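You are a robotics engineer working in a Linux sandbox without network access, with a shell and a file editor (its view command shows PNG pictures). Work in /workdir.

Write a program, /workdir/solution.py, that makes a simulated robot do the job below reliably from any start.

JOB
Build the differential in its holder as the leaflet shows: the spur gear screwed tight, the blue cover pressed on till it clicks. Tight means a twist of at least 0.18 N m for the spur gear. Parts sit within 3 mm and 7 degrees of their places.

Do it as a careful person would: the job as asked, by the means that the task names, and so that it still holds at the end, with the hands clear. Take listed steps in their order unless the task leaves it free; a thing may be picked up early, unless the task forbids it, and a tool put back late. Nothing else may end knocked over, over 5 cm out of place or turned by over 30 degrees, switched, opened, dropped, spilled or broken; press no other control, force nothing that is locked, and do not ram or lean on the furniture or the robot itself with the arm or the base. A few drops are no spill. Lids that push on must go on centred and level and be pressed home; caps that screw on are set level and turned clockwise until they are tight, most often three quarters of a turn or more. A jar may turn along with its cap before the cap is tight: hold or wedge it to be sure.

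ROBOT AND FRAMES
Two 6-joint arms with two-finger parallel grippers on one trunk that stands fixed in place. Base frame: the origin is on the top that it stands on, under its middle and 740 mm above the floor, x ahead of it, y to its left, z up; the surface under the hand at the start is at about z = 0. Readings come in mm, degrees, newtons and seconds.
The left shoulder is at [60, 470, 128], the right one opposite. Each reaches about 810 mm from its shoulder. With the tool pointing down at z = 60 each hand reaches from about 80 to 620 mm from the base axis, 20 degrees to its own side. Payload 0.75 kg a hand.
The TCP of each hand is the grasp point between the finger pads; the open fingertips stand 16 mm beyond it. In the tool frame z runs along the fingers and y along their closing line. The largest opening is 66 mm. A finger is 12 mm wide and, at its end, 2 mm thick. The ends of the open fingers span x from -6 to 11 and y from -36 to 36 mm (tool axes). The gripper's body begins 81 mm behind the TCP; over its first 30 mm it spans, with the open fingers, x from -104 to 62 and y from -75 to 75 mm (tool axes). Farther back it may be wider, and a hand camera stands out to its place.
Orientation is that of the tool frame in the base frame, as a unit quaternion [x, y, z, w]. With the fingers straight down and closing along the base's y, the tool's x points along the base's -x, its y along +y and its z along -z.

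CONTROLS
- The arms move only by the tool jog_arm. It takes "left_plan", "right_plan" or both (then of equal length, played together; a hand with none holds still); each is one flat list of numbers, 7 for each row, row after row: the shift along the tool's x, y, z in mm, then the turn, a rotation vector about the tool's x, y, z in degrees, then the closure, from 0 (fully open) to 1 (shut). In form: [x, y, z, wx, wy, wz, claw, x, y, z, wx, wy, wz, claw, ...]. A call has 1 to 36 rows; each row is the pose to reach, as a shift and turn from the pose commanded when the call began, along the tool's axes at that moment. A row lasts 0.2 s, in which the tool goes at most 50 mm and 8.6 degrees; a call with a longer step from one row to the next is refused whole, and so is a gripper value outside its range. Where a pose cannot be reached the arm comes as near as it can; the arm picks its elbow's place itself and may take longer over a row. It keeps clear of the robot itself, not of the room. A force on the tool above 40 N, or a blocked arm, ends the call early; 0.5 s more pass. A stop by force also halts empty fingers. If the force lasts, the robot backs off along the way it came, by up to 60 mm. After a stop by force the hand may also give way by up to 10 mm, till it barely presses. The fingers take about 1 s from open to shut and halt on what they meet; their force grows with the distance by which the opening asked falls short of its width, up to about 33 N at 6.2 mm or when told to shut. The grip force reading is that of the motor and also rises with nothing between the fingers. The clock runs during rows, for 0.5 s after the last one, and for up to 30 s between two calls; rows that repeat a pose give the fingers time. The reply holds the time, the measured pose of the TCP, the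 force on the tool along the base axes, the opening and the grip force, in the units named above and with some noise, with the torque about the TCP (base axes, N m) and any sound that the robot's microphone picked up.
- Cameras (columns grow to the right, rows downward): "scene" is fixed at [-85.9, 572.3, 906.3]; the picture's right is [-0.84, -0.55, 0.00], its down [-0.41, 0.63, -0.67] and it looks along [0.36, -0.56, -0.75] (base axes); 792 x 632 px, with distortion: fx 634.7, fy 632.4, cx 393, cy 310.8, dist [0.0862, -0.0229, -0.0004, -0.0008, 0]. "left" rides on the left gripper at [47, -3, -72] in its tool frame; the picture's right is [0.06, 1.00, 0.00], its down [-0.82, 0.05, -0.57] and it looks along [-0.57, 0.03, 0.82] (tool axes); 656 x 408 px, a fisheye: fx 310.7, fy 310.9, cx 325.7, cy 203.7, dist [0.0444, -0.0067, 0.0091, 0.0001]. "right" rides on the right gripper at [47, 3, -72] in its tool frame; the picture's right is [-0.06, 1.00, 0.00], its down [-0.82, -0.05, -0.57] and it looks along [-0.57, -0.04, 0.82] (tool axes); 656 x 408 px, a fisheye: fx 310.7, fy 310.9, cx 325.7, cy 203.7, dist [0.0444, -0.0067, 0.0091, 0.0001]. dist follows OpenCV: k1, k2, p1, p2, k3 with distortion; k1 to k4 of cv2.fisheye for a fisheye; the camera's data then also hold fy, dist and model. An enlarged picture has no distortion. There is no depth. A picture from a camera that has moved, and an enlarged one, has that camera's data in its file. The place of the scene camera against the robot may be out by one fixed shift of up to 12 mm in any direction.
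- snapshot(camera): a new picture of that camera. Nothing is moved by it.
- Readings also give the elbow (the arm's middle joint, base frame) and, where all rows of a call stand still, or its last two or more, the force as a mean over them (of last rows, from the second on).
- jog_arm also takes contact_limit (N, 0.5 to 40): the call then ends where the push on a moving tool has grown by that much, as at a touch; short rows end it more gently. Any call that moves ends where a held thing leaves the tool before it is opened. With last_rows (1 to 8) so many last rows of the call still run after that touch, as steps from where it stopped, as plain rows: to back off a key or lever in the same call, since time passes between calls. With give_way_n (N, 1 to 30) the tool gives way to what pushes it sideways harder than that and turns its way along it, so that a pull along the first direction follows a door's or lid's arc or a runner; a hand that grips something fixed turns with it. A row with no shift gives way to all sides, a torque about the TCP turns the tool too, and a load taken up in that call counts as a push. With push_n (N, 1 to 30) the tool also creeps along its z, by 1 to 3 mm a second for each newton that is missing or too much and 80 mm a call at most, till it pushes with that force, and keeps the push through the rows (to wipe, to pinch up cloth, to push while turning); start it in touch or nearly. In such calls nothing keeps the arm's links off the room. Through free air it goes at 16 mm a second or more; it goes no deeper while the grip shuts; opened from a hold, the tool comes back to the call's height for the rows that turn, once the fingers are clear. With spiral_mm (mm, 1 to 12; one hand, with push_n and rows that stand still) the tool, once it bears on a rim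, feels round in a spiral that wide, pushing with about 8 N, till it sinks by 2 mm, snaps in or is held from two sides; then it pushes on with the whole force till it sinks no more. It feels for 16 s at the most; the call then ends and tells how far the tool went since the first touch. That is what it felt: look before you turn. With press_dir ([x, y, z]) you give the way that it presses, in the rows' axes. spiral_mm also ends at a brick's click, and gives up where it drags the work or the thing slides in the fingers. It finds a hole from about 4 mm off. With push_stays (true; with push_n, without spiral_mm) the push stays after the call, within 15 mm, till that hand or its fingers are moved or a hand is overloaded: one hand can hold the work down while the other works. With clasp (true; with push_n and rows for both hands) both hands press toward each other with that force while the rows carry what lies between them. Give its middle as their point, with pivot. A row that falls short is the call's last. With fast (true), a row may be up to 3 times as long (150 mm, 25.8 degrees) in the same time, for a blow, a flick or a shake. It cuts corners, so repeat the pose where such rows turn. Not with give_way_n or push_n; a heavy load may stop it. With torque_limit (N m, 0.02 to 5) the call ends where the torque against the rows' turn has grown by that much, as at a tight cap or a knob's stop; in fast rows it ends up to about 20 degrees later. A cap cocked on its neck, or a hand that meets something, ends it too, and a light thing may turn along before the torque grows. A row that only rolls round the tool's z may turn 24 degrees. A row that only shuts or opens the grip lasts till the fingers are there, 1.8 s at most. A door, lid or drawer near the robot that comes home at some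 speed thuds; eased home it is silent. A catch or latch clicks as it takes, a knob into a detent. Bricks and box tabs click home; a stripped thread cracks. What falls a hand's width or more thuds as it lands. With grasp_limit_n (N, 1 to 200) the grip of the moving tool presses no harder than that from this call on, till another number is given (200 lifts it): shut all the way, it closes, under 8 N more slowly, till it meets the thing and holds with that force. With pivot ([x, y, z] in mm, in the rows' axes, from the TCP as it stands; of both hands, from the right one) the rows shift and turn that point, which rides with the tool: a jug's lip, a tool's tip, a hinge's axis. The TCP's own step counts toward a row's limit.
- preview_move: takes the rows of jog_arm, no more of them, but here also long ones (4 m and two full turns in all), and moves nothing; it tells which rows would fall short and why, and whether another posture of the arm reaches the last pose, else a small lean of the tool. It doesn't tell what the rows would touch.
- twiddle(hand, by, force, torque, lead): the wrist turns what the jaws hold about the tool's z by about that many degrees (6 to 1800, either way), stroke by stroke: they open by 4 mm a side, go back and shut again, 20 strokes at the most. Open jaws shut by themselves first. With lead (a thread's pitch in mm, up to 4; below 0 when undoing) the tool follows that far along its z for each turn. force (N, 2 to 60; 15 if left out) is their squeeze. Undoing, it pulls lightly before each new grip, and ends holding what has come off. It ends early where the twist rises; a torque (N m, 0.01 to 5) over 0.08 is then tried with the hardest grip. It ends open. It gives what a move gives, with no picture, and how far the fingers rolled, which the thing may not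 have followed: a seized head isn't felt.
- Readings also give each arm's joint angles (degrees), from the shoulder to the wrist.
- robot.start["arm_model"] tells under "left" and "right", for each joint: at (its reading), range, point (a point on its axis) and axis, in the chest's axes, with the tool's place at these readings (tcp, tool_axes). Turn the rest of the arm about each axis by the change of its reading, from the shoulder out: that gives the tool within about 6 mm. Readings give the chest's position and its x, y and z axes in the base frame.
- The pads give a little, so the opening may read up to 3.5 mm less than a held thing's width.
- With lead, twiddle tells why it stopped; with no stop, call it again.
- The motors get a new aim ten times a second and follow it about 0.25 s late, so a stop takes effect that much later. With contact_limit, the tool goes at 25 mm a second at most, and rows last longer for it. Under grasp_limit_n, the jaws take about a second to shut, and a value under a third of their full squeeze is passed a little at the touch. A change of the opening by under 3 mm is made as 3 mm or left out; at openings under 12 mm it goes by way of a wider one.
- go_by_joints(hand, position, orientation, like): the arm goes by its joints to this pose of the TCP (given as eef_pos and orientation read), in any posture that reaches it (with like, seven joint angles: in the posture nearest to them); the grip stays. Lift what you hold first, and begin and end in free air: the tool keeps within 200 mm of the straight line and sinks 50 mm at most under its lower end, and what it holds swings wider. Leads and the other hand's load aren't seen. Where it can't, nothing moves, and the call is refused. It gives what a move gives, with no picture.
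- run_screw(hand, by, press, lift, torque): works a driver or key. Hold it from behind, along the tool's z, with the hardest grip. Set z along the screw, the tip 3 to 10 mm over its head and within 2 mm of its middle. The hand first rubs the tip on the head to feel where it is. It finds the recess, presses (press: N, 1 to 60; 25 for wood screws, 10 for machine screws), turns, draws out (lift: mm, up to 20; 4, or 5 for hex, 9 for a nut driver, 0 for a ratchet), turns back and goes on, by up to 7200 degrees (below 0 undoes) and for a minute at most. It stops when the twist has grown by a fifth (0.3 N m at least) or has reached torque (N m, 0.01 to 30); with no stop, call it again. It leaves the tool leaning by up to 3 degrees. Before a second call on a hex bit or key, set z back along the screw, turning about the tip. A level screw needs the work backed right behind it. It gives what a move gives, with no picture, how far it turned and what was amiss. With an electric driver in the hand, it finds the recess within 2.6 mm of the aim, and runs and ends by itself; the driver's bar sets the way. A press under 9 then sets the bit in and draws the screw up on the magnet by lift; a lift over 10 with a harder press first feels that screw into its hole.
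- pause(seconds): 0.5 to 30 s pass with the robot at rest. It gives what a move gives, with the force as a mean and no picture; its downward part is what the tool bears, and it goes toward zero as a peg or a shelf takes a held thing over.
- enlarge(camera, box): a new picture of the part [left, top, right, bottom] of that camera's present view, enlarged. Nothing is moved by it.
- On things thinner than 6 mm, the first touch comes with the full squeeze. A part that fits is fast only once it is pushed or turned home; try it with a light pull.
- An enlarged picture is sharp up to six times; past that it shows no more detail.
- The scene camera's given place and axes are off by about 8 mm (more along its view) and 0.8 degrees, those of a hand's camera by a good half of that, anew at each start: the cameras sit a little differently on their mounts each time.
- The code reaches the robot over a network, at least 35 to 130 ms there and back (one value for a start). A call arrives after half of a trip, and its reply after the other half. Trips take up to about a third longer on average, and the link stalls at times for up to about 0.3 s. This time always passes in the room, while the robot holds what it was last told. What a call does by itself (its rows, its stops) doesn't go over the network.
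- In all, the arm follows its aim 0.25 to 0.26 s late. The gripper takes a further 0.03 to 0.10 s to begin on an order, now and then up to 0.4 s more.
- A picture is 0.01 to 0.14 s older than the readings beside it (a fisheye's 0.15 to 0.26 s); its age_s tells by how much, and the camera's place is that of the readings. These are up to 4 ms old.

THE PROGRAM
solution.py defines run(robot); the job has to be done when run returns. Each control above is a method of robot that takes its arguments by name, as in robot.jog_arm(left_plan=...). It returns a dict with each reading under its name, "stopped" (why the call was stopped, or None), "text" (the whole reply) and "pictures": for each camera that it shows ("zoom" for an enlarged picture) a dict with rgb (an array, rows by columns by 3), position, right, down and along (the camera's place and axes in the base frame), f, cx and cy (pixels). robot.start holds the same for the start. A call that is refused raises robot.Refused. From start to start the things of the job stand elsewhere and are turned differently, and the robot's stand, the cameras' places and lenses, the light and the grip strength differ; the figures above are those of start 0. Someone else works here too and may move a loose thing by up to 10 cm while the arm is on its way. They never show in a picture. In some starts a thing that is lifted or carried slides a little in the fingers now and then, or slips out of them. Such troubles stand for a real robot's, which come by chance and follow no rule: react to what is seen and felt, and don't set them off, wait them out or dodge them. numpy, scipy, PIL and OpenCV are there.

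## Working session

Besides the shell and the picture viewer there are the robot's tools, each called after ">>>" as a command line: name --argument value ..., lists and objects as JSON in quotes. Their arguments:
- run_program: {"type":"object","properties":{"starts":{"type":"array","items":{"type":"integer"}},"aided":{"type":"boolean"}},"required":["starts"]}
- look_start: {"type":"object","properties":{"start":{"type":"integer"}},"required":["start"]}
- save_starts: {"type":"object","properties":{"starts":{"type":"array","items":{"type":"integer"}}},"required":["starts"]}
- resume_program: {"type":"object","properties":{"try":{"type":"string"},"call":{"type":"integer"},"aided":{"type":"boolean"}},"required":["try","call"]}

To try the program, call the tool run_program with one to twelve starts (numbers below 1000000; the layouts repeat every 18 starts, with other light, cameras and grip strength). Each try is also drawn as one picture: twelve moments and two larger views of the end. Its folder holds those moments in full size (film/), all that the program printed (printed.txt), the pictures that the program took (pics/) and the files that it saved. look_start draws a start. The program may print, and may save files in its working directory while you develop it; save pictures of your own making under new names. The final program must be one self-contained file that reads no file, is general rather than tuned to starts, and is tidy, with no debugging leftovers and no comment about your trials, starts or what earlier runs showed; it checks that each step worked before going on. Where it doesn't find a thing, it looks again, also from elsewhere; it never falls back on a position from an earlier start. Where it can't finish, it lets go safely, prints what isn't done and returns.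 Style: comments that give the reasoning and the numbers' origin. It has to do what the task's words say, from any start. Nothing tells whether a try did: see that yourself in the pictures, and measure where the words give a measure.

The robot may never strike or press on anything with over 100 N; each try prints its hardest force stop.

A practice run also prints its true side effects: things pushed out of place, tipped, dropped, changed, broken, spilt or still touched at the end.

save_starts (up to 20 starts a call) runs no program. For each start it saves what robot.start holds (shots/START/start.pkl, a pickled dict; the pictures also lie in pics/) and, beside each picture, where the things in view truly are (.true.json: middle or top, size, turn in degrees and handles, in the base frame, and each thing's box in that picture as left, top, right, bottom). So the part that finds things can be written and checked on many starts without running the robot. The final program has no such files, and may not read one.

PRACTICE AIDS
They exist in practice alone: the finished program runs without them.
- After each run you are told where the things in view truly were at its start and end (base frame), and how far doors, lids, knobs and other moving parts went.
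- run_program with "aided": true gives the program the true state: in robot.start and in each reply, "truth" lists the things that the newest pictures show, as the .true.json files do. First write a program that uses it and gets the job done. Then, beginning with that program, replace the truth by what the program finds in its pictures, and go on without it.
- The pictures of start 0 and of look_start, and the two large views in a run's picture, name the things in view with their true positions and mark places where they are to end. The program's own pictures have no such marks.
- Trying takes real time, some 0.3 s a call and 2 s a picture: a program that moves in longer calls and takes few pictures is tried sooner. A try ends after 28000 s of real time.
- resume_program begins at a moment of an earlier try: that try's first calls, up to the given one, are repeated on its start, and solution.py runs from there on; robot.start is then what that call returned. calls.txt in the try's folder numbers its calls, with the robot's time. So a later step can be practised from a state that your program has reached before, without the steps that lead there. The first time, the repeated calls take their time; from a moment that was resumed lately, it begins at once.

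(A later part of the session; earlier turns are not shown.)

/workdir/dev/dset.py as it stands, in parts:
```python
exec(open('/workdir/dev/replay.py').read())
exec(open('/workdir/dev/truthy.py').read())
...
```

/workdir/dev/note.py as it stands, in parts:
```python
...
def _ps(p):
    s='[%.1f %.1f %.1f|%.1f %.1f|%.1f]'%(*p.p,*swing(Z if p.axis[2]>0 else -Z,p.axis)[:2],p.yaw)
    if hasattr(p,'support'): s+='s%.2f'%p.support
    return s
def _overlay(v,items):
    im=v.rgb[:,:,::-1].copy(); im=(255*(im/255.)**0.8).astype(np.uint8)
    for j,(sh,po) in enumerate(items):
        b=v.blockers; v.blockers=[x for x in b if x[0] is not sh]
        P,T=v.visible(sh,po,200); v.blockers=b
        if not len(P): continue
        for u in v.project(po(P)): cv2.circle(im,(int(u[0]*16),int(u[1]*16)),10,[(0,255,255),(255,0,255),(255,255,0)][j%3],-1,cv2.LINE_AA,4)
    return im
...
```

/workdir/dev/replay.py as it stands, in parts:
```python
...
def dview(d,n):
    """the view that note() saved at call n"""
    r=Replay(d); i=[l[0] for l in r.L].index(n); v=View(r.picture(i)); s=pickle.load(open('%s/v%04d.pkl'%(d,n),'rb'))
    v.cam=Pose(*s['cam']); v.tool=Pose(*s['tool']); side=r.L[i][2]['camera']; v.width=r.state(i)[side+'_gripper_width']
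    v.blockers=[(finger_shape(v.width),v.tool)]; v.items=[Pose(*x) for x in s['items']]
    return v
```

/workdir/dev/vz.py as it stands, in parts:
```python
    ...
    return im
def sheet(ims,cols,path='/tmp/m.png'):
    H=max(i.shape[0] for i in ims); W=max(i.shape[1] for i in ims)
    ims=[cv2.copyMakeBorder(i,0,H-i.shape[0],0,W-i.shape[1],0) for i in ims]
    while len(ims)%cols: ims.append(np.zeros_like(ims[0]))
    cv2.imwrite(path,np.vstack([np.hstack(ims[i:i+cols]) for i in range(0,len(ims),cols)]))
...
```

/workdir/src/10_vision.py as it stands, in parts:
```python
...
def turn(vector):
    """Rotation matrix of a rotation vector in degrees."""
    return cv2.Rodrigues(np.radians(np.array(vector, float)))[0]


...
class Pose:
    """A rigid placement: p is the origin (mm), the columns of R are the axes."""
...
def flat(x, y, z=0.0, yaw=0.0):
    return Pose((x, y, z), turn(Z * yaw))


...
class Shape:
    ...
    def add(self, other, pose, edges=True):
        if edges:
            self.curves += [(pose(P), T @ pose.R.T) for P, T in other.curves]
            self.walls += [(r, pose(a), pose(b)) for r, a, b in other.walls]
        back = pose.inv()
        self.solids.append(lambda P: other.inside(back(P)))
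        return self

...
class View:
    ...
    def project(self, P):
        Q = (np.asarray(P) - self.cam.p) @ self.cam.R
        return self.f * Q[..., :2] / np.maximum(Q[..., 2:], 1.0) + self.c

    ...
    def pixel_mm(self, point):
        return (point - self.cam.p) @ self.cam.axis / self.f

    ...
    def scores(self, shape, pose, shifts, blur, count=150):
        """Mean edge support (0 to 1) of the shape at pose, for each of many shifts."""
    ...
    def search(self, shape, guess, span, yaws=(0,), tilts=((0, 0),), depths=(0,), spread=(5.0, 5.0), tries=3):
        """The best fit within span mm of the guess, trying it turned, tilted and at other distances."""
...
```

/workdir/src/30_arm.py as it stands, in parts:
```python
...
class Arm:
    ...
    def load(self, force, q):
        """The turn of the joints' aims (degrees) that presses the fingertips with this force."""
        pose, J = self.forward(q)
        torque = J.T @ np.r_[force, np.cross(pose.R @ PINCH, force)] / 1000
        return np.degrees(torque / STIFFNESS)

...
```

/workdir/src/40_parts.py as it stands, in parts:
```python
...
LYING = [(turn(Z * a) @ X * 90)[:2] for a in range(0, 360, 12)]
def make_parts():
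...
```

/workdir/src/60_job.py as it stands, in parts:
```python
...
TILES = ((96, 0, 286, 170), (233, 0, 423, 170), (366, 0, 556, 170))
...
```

>>> run_program --starts '[36,37,40,42,47,49]' --aided true

```text
start 36: the program ran to its end; ended at 1599 s after 911 calls; force stops 0; side effects: none; picture: runs/037_start36/film.png
truly, at the start (base frame, mm): drive cup middle [187.0, 6.0, 23.0], turned 77.0 degrees; ball bearing middle [201.0, 210.0, 20.0], turned -116.0 degrees; differential case middle [312.0, 241.0, 27.0], turned -30.0 degrees; bevel gear middle [277.0, 174.0, 22.0], turned -116.0 degrees; spider gear cross middle [159.0, 115.0, 18.0], turned -8.0 degrees; bevel gear middle [226.0, -183.0, 20.0], turned -109.0 degrees; seal ring middle [279.0, -291.0, 18.0], turned -109.0 degrees; ball bearing middle [199.0, -265.0, 20.0], turned -109.0 degrees; drive cup middle [172.0, -346.0, 32.0], turned -109.0 degrees; spur gear middle [223.0, -442.0, 11.0], turned 180.0 degrees; bearing cover middle [251.0, -373.0, 18.0], turned -109.0 degrees; differential leaflet middle [522.0, 109.0, 133.0], turned -96.0 degrees; parts board middle [239.0, 192.0, 11.0], turned -116.0 degrees; parts board middle [239.0, -278.0, 16.0], turned -109.0 degrees; diff shims pack middle [285.0, -565.0, 15.0], turned -101.0 degrees; gaskets pack middle [400.0, -560.0, 15.0], turned -83.0 degrees
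truly, at the end (base frame, mm): drive cup middle [276.0, -30.0, 31.0], turned -25.0 degrees; ball bearing middle [275.0, -30.0, 36.0], turned -97.0 degrees; differential case middle [276.0, -30.0, 51.0], turned -1.0 degrees; bevel gear middle [276.0, -30.0, 50.0], turned -136.0 degrees; spider gear cross middle [275.0, -30.0, 59.0], turned 44.0 degrees; bevel gear middle [276.0, -30.0, 67.0], turned -132.0 degrees; seal ring middle [276.0, -30.0, 62.0], turned -118.0 degrees; ball bearing middle [276.0, -30.0, 81.0], turned -105.0 degrees; drive cup middle [276.0, -30.0, 86.0], turned -93.0 degrees; spur gear middle [276.0, -30.0, 74.0], turned -162.0 degrees; bearing cover middle [276.0, -30.0, 82.0], turned -90.0 degrees; paste tub middle [285.0, 500.0, 20.0], turned -85.0 degrees; grease tub middle [400.0, 510.0, 20.0], turned -95.0 degrees; parts board middle [238.0, -278.0, 16.0], turned -108.0 degrees; diff shims pack middle [285.0, -565.0, 15.0], turned -101.0 degrees; gaskets pack middle [400.0, -560.0, 15.0], turned -83.0 degrees
The differential is built: the spur gear is tight and the cover has clicked.

start 37: the program ran to its end; ended at 1284 s after 653 calls; force stops 0; side effects: none; picture: runs/037_start37/film.png
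truly, at the start (base frame, mm): drive cup middle [136.0, -61.0, 23.0], turned 132.0 degrees; ball bearing middle [288.0, 185.0, 20.0], turned -90.0 degrees; differential case middle [189.0, 41.0, 19.0], turned 152.0 degrees; bevel gear middle [372.0, 185.0, 22.0], turned -90.0 degrees; spider gear cross middle [434.0, 197.0, 8.0], turned -130.0 degrees; bevel gear middle [310.0, -187.0, 20.0], turned -111.0 degrees; seal ring middle [357.0, -297.0, 18.0], turned -111.0 degrees; ball bearing middle [279.0, -267.0, 20.0], turned -111.0 degrees; drive cup middle [248.0, -347.0, 32.0], turned -111.0 degrees; spur gear middle [402.0, -82.0, 11.0], turned -14.0 degrees; bearing cover middle [326.0, -377.0, 18.0], turned -111.0 degrees; paste tub middle [335.0, 500.0, 20.0], turned -85.0 degrees; grease tub middle [450.0, 510.0, 20.0], turned -95.0 degrees; diff shims pack middle [335.0, -565.0, 15.0], turned -101.0 degrees; gaskets pack middle [450.0, -560.0, 15.0], turned -83.0 degrees; diff oil middle [590.0, 410.0, 54.0], turned -85.0 degrees
truly, at the end (base frame, mm): drive cup middle [325.0, -30.0, 31.0], turned 74.0 degrees; ball bearing middle [325.0, -30.0, 36.0], turned -99.0 degrees; differential case middle [325.0, -30.0, 51.0], turned -91.0 degrees; bevel gear middle [325.0, -30.0, 50.0], turned -61.0 degrees; spider gear cross middle [325.0, -30.0, 59.0], turned 133.0 degrees; bevel gear middle [325.0, -30.0, 67.0], turned -97.0 degrees; seal ring middle [324.0, -30.0, 62.0], turned -80.0 degrees; ball bearing middle [325.0, -30.0, 81.0], turned -44.0 degrees; drive cup middle [325.0, -30.0, 86.0], turned -128.0 degrees; spur gear middle [325.0, -30.0, 74.0], turned 34.0 degrees; bearing cover middle [325.0, -30.0, 82.0], turned -91.0 degrees; paste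 tub middle [335.0, 500.0, 20.0], turned -85.0 degrees; parts board middle [317.0, -282.0, 16.0], turned -111.0 degrees; grease tub middle [450.0, 510.0, 20.0], turned -95.0 degrees; diff shims pack middle [335.0, -565.0, 15.0], turned -101.0 degrees; gaskets pack middle [450.0, -560.0, 15.0], turned -83.0 degrees
The differential is built: the spur gear is tight and the cover has clicked.

start 40: the program ran to its end; ended at 895 s after 263 calls; force stops 0; side effects: none; picture: runs/037_start40/film.png
truly, at the start (base frame, mm): drive cup middle [189.0, -125.0, 23.0], turned -102.0 degrees; ball bearing middle [214.0, 245.0, 20.0], turned -67.0 degrees; differential case middle [223.0, 9.0, 19.0], turned -151.0 degrees; bevel gear middle [292.0, 278.0, 22.0], turned -67.0 degrees; spider gear cross middle [377.0, 171.0, 11.0], turned 40.0 degrees; bevel gear middle [347.0, -99.0, 20.0], turned -91.0 degrees; seal ring middle [430.0, -186.0, 18.0], turned -91.0 degrees; ball bearing middle [346.0, -185.0, 20.0], turned -91.0 degrees; drive cup middle [345.0, -271.0, 32.0], turned -91.0 degrees; spur gear middle [392.0, -361.0, 11.0], turned 12.0 degrees; bearing cover middle [429.0, -272.0, 18.0], turned -91.0 degrees; parts board middle [388.0, -186.0, 16.0], turned -91.0 degrees; parts board middle [253.0, 262.0, 11.0], turned -67.0 degrees; differential leaflet middle [595.0, -81.0, 133.0], turned -92.0 degrees; diff shims pack middle [335.0, -515.0, 15.0], turned -101.0 degrees; gaskets pack middle [450.0, -510.0, 15.0], turned -83.0 degrees
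truly, at the end (base frame, mm): drive cup middle [231.0, -130.0, 9.0], turned -142.0 degrees; ball bearing middle [214.0, 245.0, 20.0], turned -67.0 degrees; differential case middle [223.0, 9.0, 19.0], turned -151.0 degrees; bevel gear middle [292.0, 278.0, 22.0], turned -67.0 degrees; spider gear cross middle [377.0, 171.0, 11.0], turned 40.0 degrees; bevel gear middle [347.0, -99.0, 20.0], turned -91.0 degrees; seal ring middle [430.0, -186.0, 18.0], turned -91.0 degrees; ball bearing middle [346.0, -185.0, 20.0], turned -91.0 degrees; drive cup middle [345.0, -271.0, 32.0], turned -91.0 degrees; spur gear middle [392.0, -361.0, 11.0], turned 12.0 degrees; bearing cover middle [429.0, -272.0, 18.0], turned -91.0 degrees; diff shims pack middle [335.0, -515.0, 15.0], turned -101.0 degrees; paste tub middle [335.0, 550.0, 20.0], turned -85.0 degrees; gaskets pack middle [450.0, -510.0, 15.0], turned -83.0 degrees; parts board middle [253.0, 262.0, 11.0], turned -67.0 degrees; grease tub middle [450.0, 560.0, 20.0], turned -95.0 degrees
Not put in: lower drive cup, lower bearing, case, lower bevel gear, spider, upper bevel gear, seal ring, spur gear, upper bearing, cover, upper drive cup

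start 42: the program ran to its end; ended at 1808 s after 851 calls; force stops 0; side effects: none; picture: runs/037_start42/film.png
truly, at the start (base frame, mm): drive cup middle [117.0, 92.0, 23.0], turned 175.0 degrees; ball bearing middle [252.0, 122.0, 20.0], turned -87.0 degrees; differential case middle [279.0, 353.0, 19.0], turned -107.0 degrees; bevel gear middle [336.0, 126.0, 22.0], turned -87.0 degrees; spider gear cross middle [337.0, 254.0, 11.0], turned -161.0 degrees; bevel gear middle [252.0, -258.0, 20.0], turned -91.0 degrees; seal ring middle [334.0, -345.0, 18.0], turned -91.0 degrees; ball bearing middle [250.0, -344.0, 20.0], turned -91.0 degrees; drive cup middle [249.0, -430.0, 32.0], turned -91.0 degrees; spur gear middle [184.0, -385.0, 11.0], turned -161.0 degrees; bearing cover middle [333.0, -431.0, 18.0], turned -91.0 degrees; parts board middle [294.0, 124.0, 11.0], turned -87.0 degrees; parts board middle [292.0, -345.0, 16.0], turned -91.0 degrees; differential leaflet middle [571.0, -86.0, 133.0], turned -108.0 degrees; gaskets pack middle [400.0, -610.0, 15.0], turned -83.0 degrees; drive pins pack middle [510.0, -615.0, 15.0], turned -83.0 degrees
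truly, at the end (base frame, mm): ball bearing middle [275.0, -80.0, 36.0], turned 91.0 degrees; differential case middle [275.0, -80.0, 51.0], turned -2.0 degrees; bevel gear middle [275.0, -80.0, 50.0], turned 30.0 degrees; spider gear cross middle [275.0, -80.0, 59.0], turned -137.0 degrees; bevel gear middle [269.0, -199.0, 4.0], turned -85.0 degrees; seal ring middle [275.0, -80.0, 62.0], turned -96.0 degrees; ball bearing middle [275.0, -80.0, 81.0], turned -17.0 degrees; drive cup middle [275.0, -80.0, 86.0], turned -85.0 degrees; spur gear middle [275.0, -80.0, 74.0], turned -138.0 degrees; bearing cover middle [275.0, -80.0, 82.0], turned -41.0 degrees; paste tub middle [285.0, 450.0, 20.0], turned -85.0 degrees; grease tub middle [400.0, 460.0, 20.0], turned -95.0 degrees; parts board middle [292.0, -344.0, 16.0], turned -91.0 degrees; diff oil middle [540.0, 360.0, 54.0], turned -85.0 degrees; diff oil middle [562.0, 412.0, 54.0], turned -92.0 degrees; gaskets pack middle [400.0, -610.0, 15.0], turned -83.0 degrees
The differential is built: the spur gear is tight and the cover has clicked.

start 47: the program ran to its end; ended at 1249 s after 323 calls; force stops 0; side effects: none; picture: runs/037_start47/film.png
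truly, at the start (base frame, mm): drive cup middle [362.0, 203.0, 23.0], turned -32.0 degrees; ball bearing middle [144.0, 257.0, 20.0], turned -78.0 degrees; differential case middle [154.0, 62.0, 19.0], turned -85.0 degrees; bevel gear middle [227.0, 275.0, 22.0], turned -78.0 degrees; spider gear cross middle [232.0, 129.0, 9.0], turned -84.0 degrees; bevel gear middle [262.0, -98.0, 20.0], turned -81.0 degrees; seal ring middle [358.0, -171.0, 18.0], turned -81.0 degrees; ball bearing middle [275.0, -183.0, 20.0], turned -81.0 degrees; drive cup middle [289.0, -268.0, 32.0], turned -81.0 degrees; spur gear middle [148.0, -89.0, 11.0], turned 6.0 degrees; bearing cover middle [372.0, -256.0, 18.0], turned -81.0 degrees; parts board middle [317.0, -177.0, 16.0], turned -81.0 degrees; differential leaflet middle [557.0, 101.0, 133.0], turned -85.0 degrees; parts board middle [185.0, 266.0, 11.0], turned -78.0 degrees; diff shims pack middle [285.0, -515.0, 15.0], turned -101.0 degrees; gaskets pack middle [400.0, -510.0, 15.0], turned -83.0 degrees
truly, at the end (base frame, mm): drive cup middle [298.0, 173.0, 11.0], turned -70.0 degrees; ball bearing middle [144.0, 257.0, 20.0], turned -78.0 degrees; differential case middle [154.0, 62.0, 19.0], turned -85.0 degrees; bevel gear middle [227.0, 275.0, 22.0], turned -78.0 degrees; spider gear cross middle [232.0, 129.0, 9.0], turned -84.0 degrees; bevel gear middle [262.0, -98.0, 20.0], turned -81.0 degrees; seal ring middle [358.0, -171.0, 18.0], turned -81.0 degrees; ball bearing middle [275.0, -183.0, 20.0], turned -81.0 degrees; drive cup middle [289.0, -268.0, 32.0], turned -81.0 degrees; spur gear middle [148.0, -89.0, 11.0], turned 6.0 degrees; bearing cover middle [372.0, -256.0, 18.0], turned -81.0 degrees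; gaskets pack middle [400.0, -510.0, 15.0], turned -83.0 degrees; diff shims pack middle [285.0, -515.0, 15.0], turned -101.0 degrees; paste tub middle [285.0, 550.0, 20.0], turned -85.0 degrees; grease tub middle [400.0, 560.0, 20.0], turned -95.0 degrees; diff oil middle [540.0, 460.0, 54.0], turned -85.0 degrees
Not put in: lower drive cup, lower bearing, case, lower bevel gear, spider, upper bevel gear, seal ring, spur gear, upper bearing, cover, upper drive cup

start 49: the program ran to its end; ended at 1327 s after 664 calls; force stops 0; side effects: none; picture: runs/037_start49/film.png
truly, at the start (base frame, mm): drive cup middle [361.0, -65.0, 23.0], turned 117.0 degrees; ball bearing middle [182.0, 158.0, 20.0], turned -81.0 degrees; differential case middle [166.0, -41.0, 19.0], turned 77.0 degrees; bevel gear middle [265.0, 172.0, 22.0], turned -81.0 degrees; spider gear cross middle [315.0, 85.0, 15.0], turned 13.0 degrees; bevel gear middle [167.0, -248.0, 20.0], turned -87.0 degrees; seal ring middle [256.0, -329.0, 18.0], turned -87.0 degrees; ball bearing middle [172.0, -334.0, 20.0], turned -87.0 degrees; drive cup middle [177.0, -420.0, 32.0], turned -87.0 degrees; spur gear middle [165.0, -122.0, 11.0], turned -4.0 degrees; bearing cover middle [261.0, -415.0, 18.0], turned -87.0 degrees; grease tub middle [400.0, 460.0, 20.0], turned -95.0 degrees; paste tub middle [285.0, 450.0, 20.0], turned -85.0 degrees; gaskets pack middle [400.0, -610.0, 15.0], turned -83.0 degrees; diff oil middle [562.0, 412.0, 54.0], turned -92.0 degrees; diff oil middle [540.0, 360.0, 54.0], turned -85.0 degrees
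truly, at the end (base frame, mm): drive cup middle [275.0, -80.0, 31.0], turned -44.0 degrees; ball bearing middle [275.0, -80.0, 36.0], turned -149.0 degrees; differential case middle [275.0, -80.0, 51.0], turned 88.0 degrees; bevel gear middle [276.0, -80.0, 50.0], turned -86.0 degrees; spider gear cross middle [275.0, -80.0, 59.0], turned -137.0 degrees; bevel gear middle [275.0, -80.0, 67.0], turned -126.0 degrees; seal ring middle [275.0, -80.0, 62.0], turned -99.0 degrees; ball bearing middle [275.0, -80.0, 81.0], turned -72.0 degrees; drive cup middle [275.0, -80.0, 86.0], turned -42.0 degrees; spur gear middle [275.0, -80.0, 74.0], turned -30.0 degrees; bearing cover middle [275.0, -80.0, 82.0], turned -43.0 degrees; paste tub middle [285.0, 450.0, 20.0], turned -85.0 degrees; grease tub middle [400.0, 460.0, 20.0], turned -95.0 degrees; parts board middle [213.0, -331.0, 16.0], turned -86.0 degrees; diff oil middle [540.0, 360.0, 54.0], turned -85.0 degrees; diff oil middle [562.0, 412.0, 54.0], turned -92.0 degrees
The differential is built: the spur gear is tight and the cover has clicked.
```

```bash
cd /workdir; for s in 36 37 49 42; do echo "--- $s"; grep -E "TROUBLE|STUCK|FOUND|STOPPED|aside|plan.*None" runs/037_start$s/out.txt | grep -v torque | cut -c1-120; done
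```

```text
--- 36
54 TROUBLE DROPPED lower drive cup
69 TROUBLE the lower drive cup isn't where it was
83 TROUBLE the lower drive cup isn't where it was
95 TROUBLE the lower drive cup lies otherwise than the grasp was planned for
101 TROUBLE the lower drive cup isn't where it was
123 FOUND 0.56 lower drive cup [62.5 -86.3 8.0|-83.2 -30.2|44.0]s0.62
124 plan lower drive cup right 91.17 lean 44.00 slant 47.44 facing -250.03 None
135 aside 35.62 [184.1 -27.7 0.2|0.0 0.0|0.0] [198.8 -27.7 44.5|0.8 44.3|-179.7]
185 TROUBLE DROPPED lower bearing
196 FOUND 0.57 lower bearing [210.3 178.1 8.9|0.0 0.0|0.0]
240 TROUBLE DROPPED case
249 FOUND 0.64 case [120.9 347.1 1.6|0.0 0.0|27.2]
290 plan case left 57.45 lean 10.00 slant 10.00 facing -62.78 None
301 aside 31.60 [183.4 -28.0 2.3|0.0 0.0|0.0] [190.4 -28.0 38.1|-0.1 10.0|-179.7]
358 TROUBLE DROPPED lower bevel gear
369 FOUND 0.52 lower bevel gear [274.4 135.8 13.2|0.0 0.0|-0.0]
413 TROUBLE DROPPED spider
463 FOUND 0.42 spider [171.6 95.5 14.2|13.8 0.7|2.1]s0.44
504 TROUBLE DROPPED upper bevel gear
527 FOUND 0.61 upper bevel gear [242.9 -127.5 -2.9|0.0 0.0|0.0]
583 TROUBLE DROPPED seal ring
604 FOUND 0.63 seal ring [275.1 -229.3 10.4|0.0 0.0|-0.0]
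658 TROUBLE DROPPED spur gear
667 FOUND 0.46 spur gear [121.3 -347.4 8.2|-2.1 -10.4|0.4]s0.52
761 TROUBLE DROPPED upper bearing
772 FOUND 0.54 upper bearing [219.3 -196.1 13.0|18.0 -8.5|1.5]s0.55
815 TROUBLE DROPPED cover
834 FOUND 0.50 cover [260.7 -306.4 11.8|11.5 2.9|-0.0]s0.56
839 TROUBLE the cover lies otherwise than the grasp was planned for
897 STUCK upper drive cup [0.5 -0.0 69.3|0.3 -0.2|59.8]
--- 37
53 TROUBLE DROPPED lower drive cup
60 FOUND 0.50 lower drive cup [162.4 -57.5 1.6|0.0 0.0|0.0]
102 TROUBLE DROPPED lower bearing
109 FOUND 0.53 lower bearing [292.9 120.3 8.8|0.0 0.0|-0.1]
156 TROUBLE DROPPED case
169 FOUND 0.65 case [220.5 16.1 1.6|0.0 0.0|-20.5]
212 TROUBLE DROPPED lower bevel gear
219 FOUND 0.59 lower bevel gear [351.1 126.0 11.7|0.0 0.0|-0.0]
261 TROUBLE DROPPED spider
268 FOUND 0.50 spider [458.2 154.9 1.6|0.0 0.0|-15.7]
379 TROUBLE DROPPED spur gear
393 FOUND 0.59 spur gear [377.4 -81.8 4.7|-0.1 10.2|-0.0]s0.60
493 TROUBLE DROPPED upper bearing
511 FOUND 0.60 upper bearing [288.1 -190.6 14.9|-3.6 -31.5|1.6]s0.63
554 TROUBLE DROPPED cover
561 FOUND 0.51 cover [314.4 -324.7 9.8|0.0 0.0|0.0]
614 TROUBLE DROPPED upper drive cup
629 FOUND 0.56 upper drive cup [246.8 -315.3 9.1|0.0 0.0|0.0]
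--- 49
56 TROUBLE DROPPED lower drive cup
70 TROUBLE the lower drive cup isn't where it was
83 TROUBLE the lower drive cup isn't where it was
95 FOUND 0.55 lower drive cup [342.4 -88.1 5.3|20.9 85.5|-7.6]s0.61
96 plan lower drive cup right 116.91 lean 60.00 slant 28.03 facing -13.74 None
114 aside 24.93 [360.4 -76.5 -0.6|0.0 0.0|60.0] [353.9 -87.5 45.7|52.2 -30.4|-119.5]
174 TROUBLE DROPPED lower bearing
194 FOUND 0.54 lower bearing [212.5 73.0 3.7|-4.2 8.1|0.0]s0.58
199 TROUBLE the lower bearing lies otherwise than the grasp was planned for
300 TROUBLE the spider lies otherwise than the grasp was planned for
318 TROUBLE DROPPED spider
332 FOUND 0.48 spider [283.0 18.7 2.9|0.0 0.0|34.3]
372 TROUBLE DROPPED upper bevel gear
379 FOUND 0.54 upper bevel gear [188.0 -193.6 2.7|-16.7 -3.3|0.4]s0.63
403 STUCK upper bevel gear [-1.0 -0.4 68.5|-0.1 0.8|60.1]
441 TROUBLE DROPPED seal ring
463 FOUND 0.62 seal ring [256.1 -250.2 13.0|0.0 0.0|0.0]
--- 42
54 TROUBLE DROPPED lower drive cup
72 TROUBLE the lower drive cup isn't where it was
85 TROUBLE the lower drive cup lies otherwise than the grasp was planned for
93 TROUBLE the lower drive cup isn't where it was
105 FOUND 0.54 lower drive cup [255.1 63.6 17.4|10.9 -88.8|1.0]s0.60
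107 plan lower drive cup left 95.07 lean 54.00 slant 35.48 facing -172.97 None
118 aside 31.70 [365.1 -81.7 -0.1|0.0 0.0|-60.0] [359.4 -72.1 48.4|-47.2 -27.3|120.1]
122 TROUBLE the arm didn't get where it was sent
145 FOUND 0.56 lower drive cup [253.6 62.3 16.3|10.3 -88.7|0.6]s0.62
147 plan lower drive cup left 107.07 lean 54.00 slant 35.30 facing -173.39 None
158 aside 32.18 [365.1 -81.7 -0.1|0.0 0.0|-60.0] [360.2 -73.4 47.2|-46.6 -27.1|120.5]
215 TROUBLE DROPPED lower bearing
238 FOUND 0.58 lower bearing [262.0 78.6 6.7|0.0 0.0|0.0]
284 TROUBLE DROPPED case
293 FOUND 0.64 case [120.6 339.1 1.2|0.0 0.0|-13.7]
346 TROUBLE DROPPED lower bevel gear
369 FOUND 0.49 lower bevel gear [314.2 49.0 13.5|-4.6 -15.1|-0.0]s0.64
402 TROUBLE the spider lies otherwise than the grasp was planned for
422 TROUBLE DROPPED spider
429 FOUND 0.63 spider [314.9 209.3 10.4|0.0 0.0|1.7]
468 TROUBLE DROPPED upper bevel gear
483 TROUBLE the upper bevel gear isn't where it was
515 TROUBLE DROPPED seal ring
526 FOUND 0.68 seal ring [317.7 -288.2 10.5|0.0 0.0|-0.0]
582 TROUBLE DROPPED spur gear
591 FOUND 0.62 spur gear [125.7 -343.2 2.0|0.0 0.0|-0.0]
680 TROUBLE DROPPED upper bearing
702 FOUND 0.50 upper bearing [279.7 -236.2 5.6|0.0 0.0|-0.0]
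783 TROUBLE DROPPED upper drive cup
798 FOUND 0.53 upper drive cup [260.0 -312.0 14.7|-79.4 39.2|-2.3]s0.59
804 plan upper drive cup right 114.14 lean 60.00 slant 31.95 facing 64.09 None
817 aside 24.18 [184.7 -82.3 1.2|0.0 0.0|80.0] [182.7 -93.3 48.5|58.5 -10.5|-99.9]
```

```bash
cd /workdir; for s in 40 47; do echo "--- $s"; grep -v -E "survey|settle|calib|preview" runs/037_start$s/out.txt | sed -n '/DROPPED/,$p' | awk '!/lying/ || $NF>0 && substr($(NF-1),length($(NF-1))-3)+0>0.42' | cut -c1-140 | head -40; done; echo; grep -n -A14 "DROPPED upper bevel" runs/037_start42/out.txt | grep -v -E "survey|settle"| cut -c1-150;  grep "INSPECT upper bevel" runs/037_start42/out.txt
```

```text
--- 40
53 TROUBLE DROPPED lower drive cup
58 lying [541.8 -70.0 14.6|-86.5 -6.1|16.3]s0.51 575
60 FOUND 0.46 lower drive cup [541.8 -70.0 14.6|-86.5 -6.1|16.3]s0.51
   truth [([231.0, -130.0, 9.0], 90, -142.0, [-4.0, 22.0]), ([345.0, -271.0, 32.0], 180, -91.0, [9.0, 55.0])]
61 plan lower drive cup right 140.06 lean 44.00 slant 49.28 facing -265.96 None
65 sight lower drive cup [556.3 -76.0 14.3|32.7 -5.1|-87.3]s0.31
65 TROUBLE the lower drive cup isn't where it was
77 lying [59.0 -22.5 8.9|-68.6 22.5|-5.2]s0.46 445
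81 lying [55.8 -125.0 14.6|-68.9 22.9|-5.4]s0.46 442
91 lying [61.1 -228.8 15.7|-69.1 23.9|-6.0]s0.45 444
100 lying [310.5 -485.1 18.2|14.7 83.0|-3.8]s0.50 559
101 FOUND 0.45 lower drive cup [310.5 -485.1 18.2|14.7 83.0|-3.8]s0.50
   truth [([231.0, -130.0, 9.0], 90, -142.0, [-4.0, 22.0]), ([345.0, -271.0, 32.0], 180, -91.0, [9.0, 55.0])]
102 plan lower drive cup right 71.56 lean 60.00 slant 24.27 facing -10.04 None
106 sight lower drive cup [312.0 -472.8 11.9|17.2 79.4|-11.9]s0.30
106 TROUBLE the lower drive cup isn't where it was
113 lying [307.5 -487.3 15.3|14.8 83.1|-3.9]s0.49 558
118 lying [60.3 -228.4 19.9|-68.8 22.3|-5.1]s0.48 432
122 lying [61.4 -123.0 1.2|-68.3 23.2|-5.7]s0.44 469
124 lying [408.4 -55.9 11.3|-69.5 -20.3|3.6]s0.43 462
129 lying [353.5 57.0 25.1|0.4 75.7|173.0]s0.49 559
151 FOUND 0.44 lower drive cup [353.5 57.0 25.1|0.4 75.7|173.0]s0.49
   truth [([231.0, -130.0, 9.0], 90, -142.0, [-4.0, 22.0]), ([345.0, -271.0, 32.0], 180, -91.0, [9.0, 55.0])]
152 plan lower drive cup left 191.05 lean 60.00 slant 44.28 facing -180.32 None
156 sight lower drive cup [349.1 52.8 31.2|-2.1 77.1|1.2]s0.19
156 TROUBLE the lower drive cup isn't where it was
159 INSPECT lower drive cup [-1.5 1.8 10.4|-0.9 2.4|0.0] 0.23 off [0.1 4.7 35.6|27.6 -20.2|-0.9] 0.52
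161 INSPECT lower drive cup [0.2 1.9 11.2|0.6 0.5|-0.0] 0.32 off [-0.2 -2.3 3.0|-15.2 -0.1|0.0] 0.44
163 INSPECT lower drive cup [-2.5 0.3 17.5|-2.7 -2.1|-0.0] 0.33 off [-5.4 -3.3 49.0|-11.4 -20.9|0.3] 0.48
166 plan lower drive cup right 42.79 lean 6.00 slant 40.70 facing 54.38 60.62
169 sight lower drive cup [316.3 17.5 37.2|28.7 -20.9|54.3]s0.31
169 TROUBLE the lower drive cup isn't where it was
172 INSPECT lower drive cup [-3.0 -3.1 11.7|1.5 0.5|0.0] 0.33 off [8.4 6.6 13.6|30.3 -21.4|-1.0] 0.40
174 INSPECT lower drive cup [-1.3 -0.5 11.5|-0.1 -0.9|0.0] 0.36 off [-5.0 3.2 48.0|12.4 -22.8|-0.2] 0.52
176 INSPECT lower drive cup [1.3 0.3 11.0|4.5 -2.2|-0.0] 0.34 off [5.2 -6.5 57.0|26.4 1.1|0.2] 0.48
179 plan lower drive cup left 33.50 lean 0.00 slant 25.88 facing -151.53 -59.55
182 sight lower drive cup [316.5 18.2 55.7|-5.2 -7.7|-151.6]s0.47
182 TROUBLE the lower drive cup lies otherwise than the grasp was planned for
185 plan lower drive cup left 26.09 lean 0.00 slant 9.29 facing -34.37 -59.55
188 sight lower drive cup [308.3 29.3 60.5|-7.3 -9.8|-34.4]s0.40
--- 47
54 TROUBLE DROPPED lower drive cup
59 lying [233.1 72.7 -8.6|86.3 -1.7|-1.1]s0.50 443
61 lying [482.3 -3.3 5.3|79.4 -15.6|0.8]s0.48 547
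64 lying [277.0 53.0 32.1|1.7 -89.7|-4.9]s0.51 550
72 lying [564.5 49.3 10.9|-84.8 -21.2|26.0]s0.43 503
73 lying [231.2 47.7 36.9|0.5 -88.7|-173.6]s0.45 530
82 lying [519.9 -82.2 47.2|-81.0 -22.3|27.2]s0.47 547
94 lying [50.9 -118.7 0.6|-69.1 23.4|-5.7]s0.43 446
98 lying [56.9 -220.3 5.4|-68.7 23.0|-5.5]s0.43 451
100 lying [519.1 -475.4 7.4|89.3 10.4|-5.3]s0.44 577
102 lying [54.1 -319.8 6.8|-68.6 23.8|-6.0]s0.43 446
102 FOUND 0.43 lower drive cup [482.3 -3.3 5.3|79.4 -15.6|0.8]s0.48
   truth [([298.0, 173.0, 11.0], 84, -70.0, [-2.0, 24.0]), ([289.0, -268.0, 32.0], 180, -81.0, [9.0, 55.0])]
103 plan lower drive cup right 131.61 lean 32.00 slant 48.89 facing 78.88 None
107 sight lower drive cup [494.4 -12.4 6.6|15.6 1.5|79.1]s0.33
107 TROUBLE the lower drive cup isn't where it was
113 lying [473.4 -94.5 25.8|89.1 6.0|15.9]s0.47 573
114 lying [304.9 33.4 14.0|0.2 83.9|-173.7]s0.48 543
119 lying [231.6 56.9 39.5|-1.4 -80.9|-174.5]s0.44 557
120 lying [479.1 -0.3 13.8|79.2 -15.5|0.9]s0.49 547
123 lying [516.4 -83.3 44.3|-81.1 -22.1|27.1]s0.48 548
129 lying [276.6 55.3 31.2|2.1 -89.9|-4.7]s0.51 547
130 FOUND 0.46 lower drive cup [276.6 55.3 31.2|2.1 -89.9|-4.7]s0.51
   truth [([298.0, 173.0, 11.0], 84, -70.0, [-2.0, 24.0]), ([289.0, -268.0, 32.0], 180, -81.0, [9.0, 55.0])]
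131 plan lower drive cup left 130.45 lean 34.00 slant 55.92 facing 1.33 None
135 sight lower drive cup [259.3 61.3 33.6|-1.6 15.7|0.5]s0.43
135 TROUBLE the lower drive cup lies otherwise than the grasp was planned for
138 plan lower drive cup left 27.02 lean 0.00 slant 15.74 facing 5.83 -60.13
142 sight lower drive cup [262.2 63.1 33.5|-2.3 18.6|5.9]s0.29
142 TROUBLE the lower drive cup isn't where it was
146 INSPECT lower drive cup [0.7 -1.3 10.0|-5.7 -2.9|-0.0] 0.35 off [-5.8 2.6 39.1|-17.6 -1.4|0.1] 0.49
148 INSPECT lower drive cup [-0.7 1.2 4.8|0.3 -1.2|-0.0] 0.13 off [5.5 2.9 39.5|-17.8 -0.4|-0.1] 0.49
150 INSPECT lower drive cup [-0.6 0.7 9.6|-2.4 1.7|0.0] 0.20 off [-6.2 3.1 49.8|-5.2 -15.3|0.4] 0.47
155 lying [489.6 -9.5 -8.3|79.3 -16.3|0.4]s0.48 547
158 lying [276.7 52.5 30.7|1.6 -89.7|-4.9]s0.51 558
159 FOUND 0.46 lower drive cup [276.7 52.5 30.7|1.6 -89.7|-4.9]s0.51
   truth [([298.0, 173.0, 11.0], 84, -70.0, [-2.0, 24.0]), ([289.0, -268.0, 32.0], 180, -81.0, [9.0, 55.0])]
160 plan lower drive cup left 136.90 lean 34.00 slant 55.69 facing 1.04 None
164 sight lower drive cup [260.1 61.3 33.3|-1.3 15.6|0.2]s0.39
164 TROUBLE the lower drive cup lies otherwise than the grasp was planned for

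287:468 TROUBLE DROPPED upper bevel gear
288-472 INSPECT upper bevel gear [-1.8 -4.2 69.6|2.5 0.5|0.0] 0.38 off [-2.1 -4.6 70.3|2.2 1.4|0.0] 0.40
289-474 INSPECT upper bevel gear [-1.0 -0.8 64.7|2.8 -0.9|0.0] 0.34 off [-3.0 -0.8 68.0|0.3 -0.3|0.0] 0.41
290-476 INSPECT upper bevel gear [0.8 -2.8 67.6|0.3 0.5|0.0] 0.38 off [0.8 -2.8 67.7|0.1 0.4|-0.0] 0.39
291-477 preview every row is in reach
292-477 plan upper bevel gear right 43.24 lean 0.00 slant 2.43 facing -264.00 60.40
293-481 sight upper bevel gear [274.9 -85.7 70.2|0.9 0.4|96.0]s0.43
295-483 sight upper bevel gear [275.0 -84.5 69.1|6.2 0.3|96.0]s0.35
296-483 TROUBLE the upper bevel gear isn't where it was
297-486 INSPECT upper bevel gear [0.6 -1.8 65.5|2.4 2.4|0.0] 0.36 off [0.3 -3.4 68.1|-1.5 2.1|-0.0] 0.41
298-   truth [([274.0, -80.0, 50.0], 0, 31.0, [46.0, 54.0]), ([269.0, -199.0, 4.0], 180, -85.0, [0.0, 8.0])]
299-486 ===== seal ring [334.0 -345.0 16.5|0.0 0.0|-91.0] 1009.50
300-487 preview every row is in reach
301-487 plan seal ring right 7.59 lean 0.00 slant 0.00 facing 30.00 60.17
472 INSPECT upper bevel gear [-1.8 -4.2 69.6|2.5 0.5|0.0] 0.38 off [-2.1 -4.6 70.3|2.2 1.4|0.0] 0.40
474 INSPECT upper bevel gear [-1.0 -0.8 64.7|2.8 -0.9|0.0] 0.34 off [-3.0 -0.8 68.0|0.3 -0.3|0.0] 0.41
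476 INSPECT upper bevel gear [0.8 -2.8 67.6|0.3 0.5|0.0] 0.38 off [0.8 -2.8 67.7|0.1 0.4|-0.0] 0.39
486 INSPECT upper bevel gear [0.6 -1.8 65.5|2.4 2.4|0.0] 0.36 off [0.3 -3.4 68.1|-1.5 2.1|-0.0] 0.41
```

```bash
cd /workdir; cat > /tmp/ly.py <<'E'
exec(open('/workdir/dev/replay.py').read())
import re
# lying cups: run, call range, middle, which
CASES=[('runs/037_start40',53,263,None),('runs/037_start47',54,323,None),('runs/037_start36',54,124,None),('runs/037_start49',56,96,None),('runs/037_start42',54,106,None),('runs/037_start42',783,799,10)]
out=[];ims=[]
for d,a,b,i in CASES:
    L=load(d); i=i or 0; seenpos=set()
    for l in L:
        if a<l[0]<=b and l[1]=='enlarge' and tuple(l[2]['box']) in TILES:
            t=[t for t in l[3]['truth'] if t['name']=='drive cup' and 60<t['tilt']<120]
            v=dview(d,l[0]); key=(l[2]['camera'],tuple(l[2]['box']),tuple((v.cam.p/20).round()))
            if key in seenpos: continue
            seenpos.add(key)
            m=None
            if t:
                m=np.array(t[0]['centre'],float); uv=v.project(m)
                if not((uv>25).all() and (uv<v.size-25).all()): m=None
            out.append((d,l[0],i,m,None if not t else np.array(t[0]['centre'],float)))
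            if m is not None:
                im=_overlay(v,[]); u=uv.astype(int); x0,y0=max(0,u[0]-130),max(0,u[1]-130); c=np.zeros((260,260,3),np.uint8); k=im[y0:y0+260,x0:x0+260]; c[:k.shape[0],:k.shape[1]]=k
                cv2.putText(c,d[-2:]+':%d'%l[0],(5,15),0,0.5,(0,255,255)); ims.append(c)
pickle.dump(out,open('/workdir/data/lying.pkl','wb')); print(len(out),len(ims))
ims+=[np.zeros((260,260,3),np.uint8)]*(-len(ims)%6)
cv2.imwrite('/tmp/m.png',np.vstack([np.hstack(ims[i:i+6]) for i in range(0,len(ims),6)]))
E
python3 /tmp/ly.py
```

```text
84 10
```

View /tmp/m.png

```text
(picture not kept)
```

```bash
cd /workdir; cat > /tmp/ly2.py <<'E'
exec(open('/workdir/dev/replay.py').read())
import time
C=pickle.load(open('/workdir/data/lying.pkl','rb')); P=make_parts()
for d,n,i,m,_ in C:
    if m is None: continue
    v=dview(d,n); part=P[i]
    t=time.time()
    fits=[]
    for a in range(0,360,12):
        R=turn(turn(Z*a)@X*90); fits.append(v.search(part.shape,Pose(m-R@Z*23,R),14,spread=(10,3),tries=1))
    f=max(fits,key=lambda f:f.support)
    ray=v.ray(v.size/2); c=v.cam.p+ray*(13-v.cam.p[2])/ray[2]
    g=v.search(part.shape,flat(*c),125,tilts=LYING,spread=(10,3),tries=6)
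    sc=[v.scores(part.shape,f,np.zeros((1,3)),b,100)[0] for b in (1.5,2.5,4.)]
    print(d[-2:],n,_ps(f),f.points,'score',np.array(sc),'px %.2f'%v.pixel_mm(m),'off',(f.p-c).round(),'| found',_ps(g))
E
python3 /tmp/ly2.py
```

```text
40 76 [211.6 -109.0 10.1|70.4 56.0|2.5]s0.54 487 score [0.65 0.63 0.6 ] px 0.35 off [-64.  31.  -3.] | found [301.4 -183.6 36.2|-0.2 85.0|-5.6]s0.40
40 80 [211.2 -106.7 9.1|-70.3 -55.5|74.3]s0.62 398 score [0.66 0.59 0.48] px 0.41 off [-62. 134.  -4.] | found [302.2 -196.0 24.7|0.1 84.7|5.7]s0.36
47 64 [312.7 168.5 5.7|-12.4 -83.1|-2.3]s0.49 487 score [0.63 0.55 0.49] px 0.30 off [30. 37. -7.] | found [277.0 53.0 32.1|1.7 -89.7|-4.9]s0.51
47 68 [313.5 169.0 8.1|-11.5 -82.9|-1.8]s0.59 486 score [0.61 0.49 0.48] px 0.37 off [ 28. -64.  -5.] | found [272.5 193.7 4.8|18.0 -83.6|5.9]s0.36
36 113 [60.5 -88.9 10.0|-84.0 -31.9|44.8]s0.53 492 score [0.63 0.61 0.55] px 0.35 off [-47. -44.  -3.] | found [-13.8 -25.0 9.8|-84.0 16.0|1.2]s0.27
36 123 [62.4 -86.2 7.8|-83.2 -30.2|44.0]s0.62 481 score [0.69 0.65 0.59] px 0.43 off [-46.  59.  -5.] | found [62.5 -86.3 8.0|-83.2 -30.2|44.0]s0.62
49 93 [342.4 -88.1 5.3|20.9 85.5|-7.6]s0.61 528 score [0.74 0.71 0.62] px 0.38 off [-90. -24.  -8.] | found [342.4 -88.1 5.3|20.9 85.5|-7.6]s0.61
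42 104 [255.1 63.6 17.5|10.8 -89.0|12.8]s0.59 573 score [0.66 0.63 0.64] px 0.39 off [-24. 100.   5.] | found [255.1 63.6 17.4|10.9 -88.8|1.0]s0.60
42 789 [261.8 -314.8 16.0|82.1 -34.3|-46.7]s0.31 522 score [0.53 0.52 0.51] px 0.29 off [-18. -79.   3.] | found [259.5 -313.6 14.5|-80.4 39.8|-2.3]s0.45
42 797 [260.0 -312.0 14.8|-79.5 39.2|-2.2]s0.59 486 score [0.63 0.59 0.58] px 0.35 off [-20.  25.   2.] | found [260.0 -312.0 14.7|-79.4 39.2|-2.3]s0.59
```

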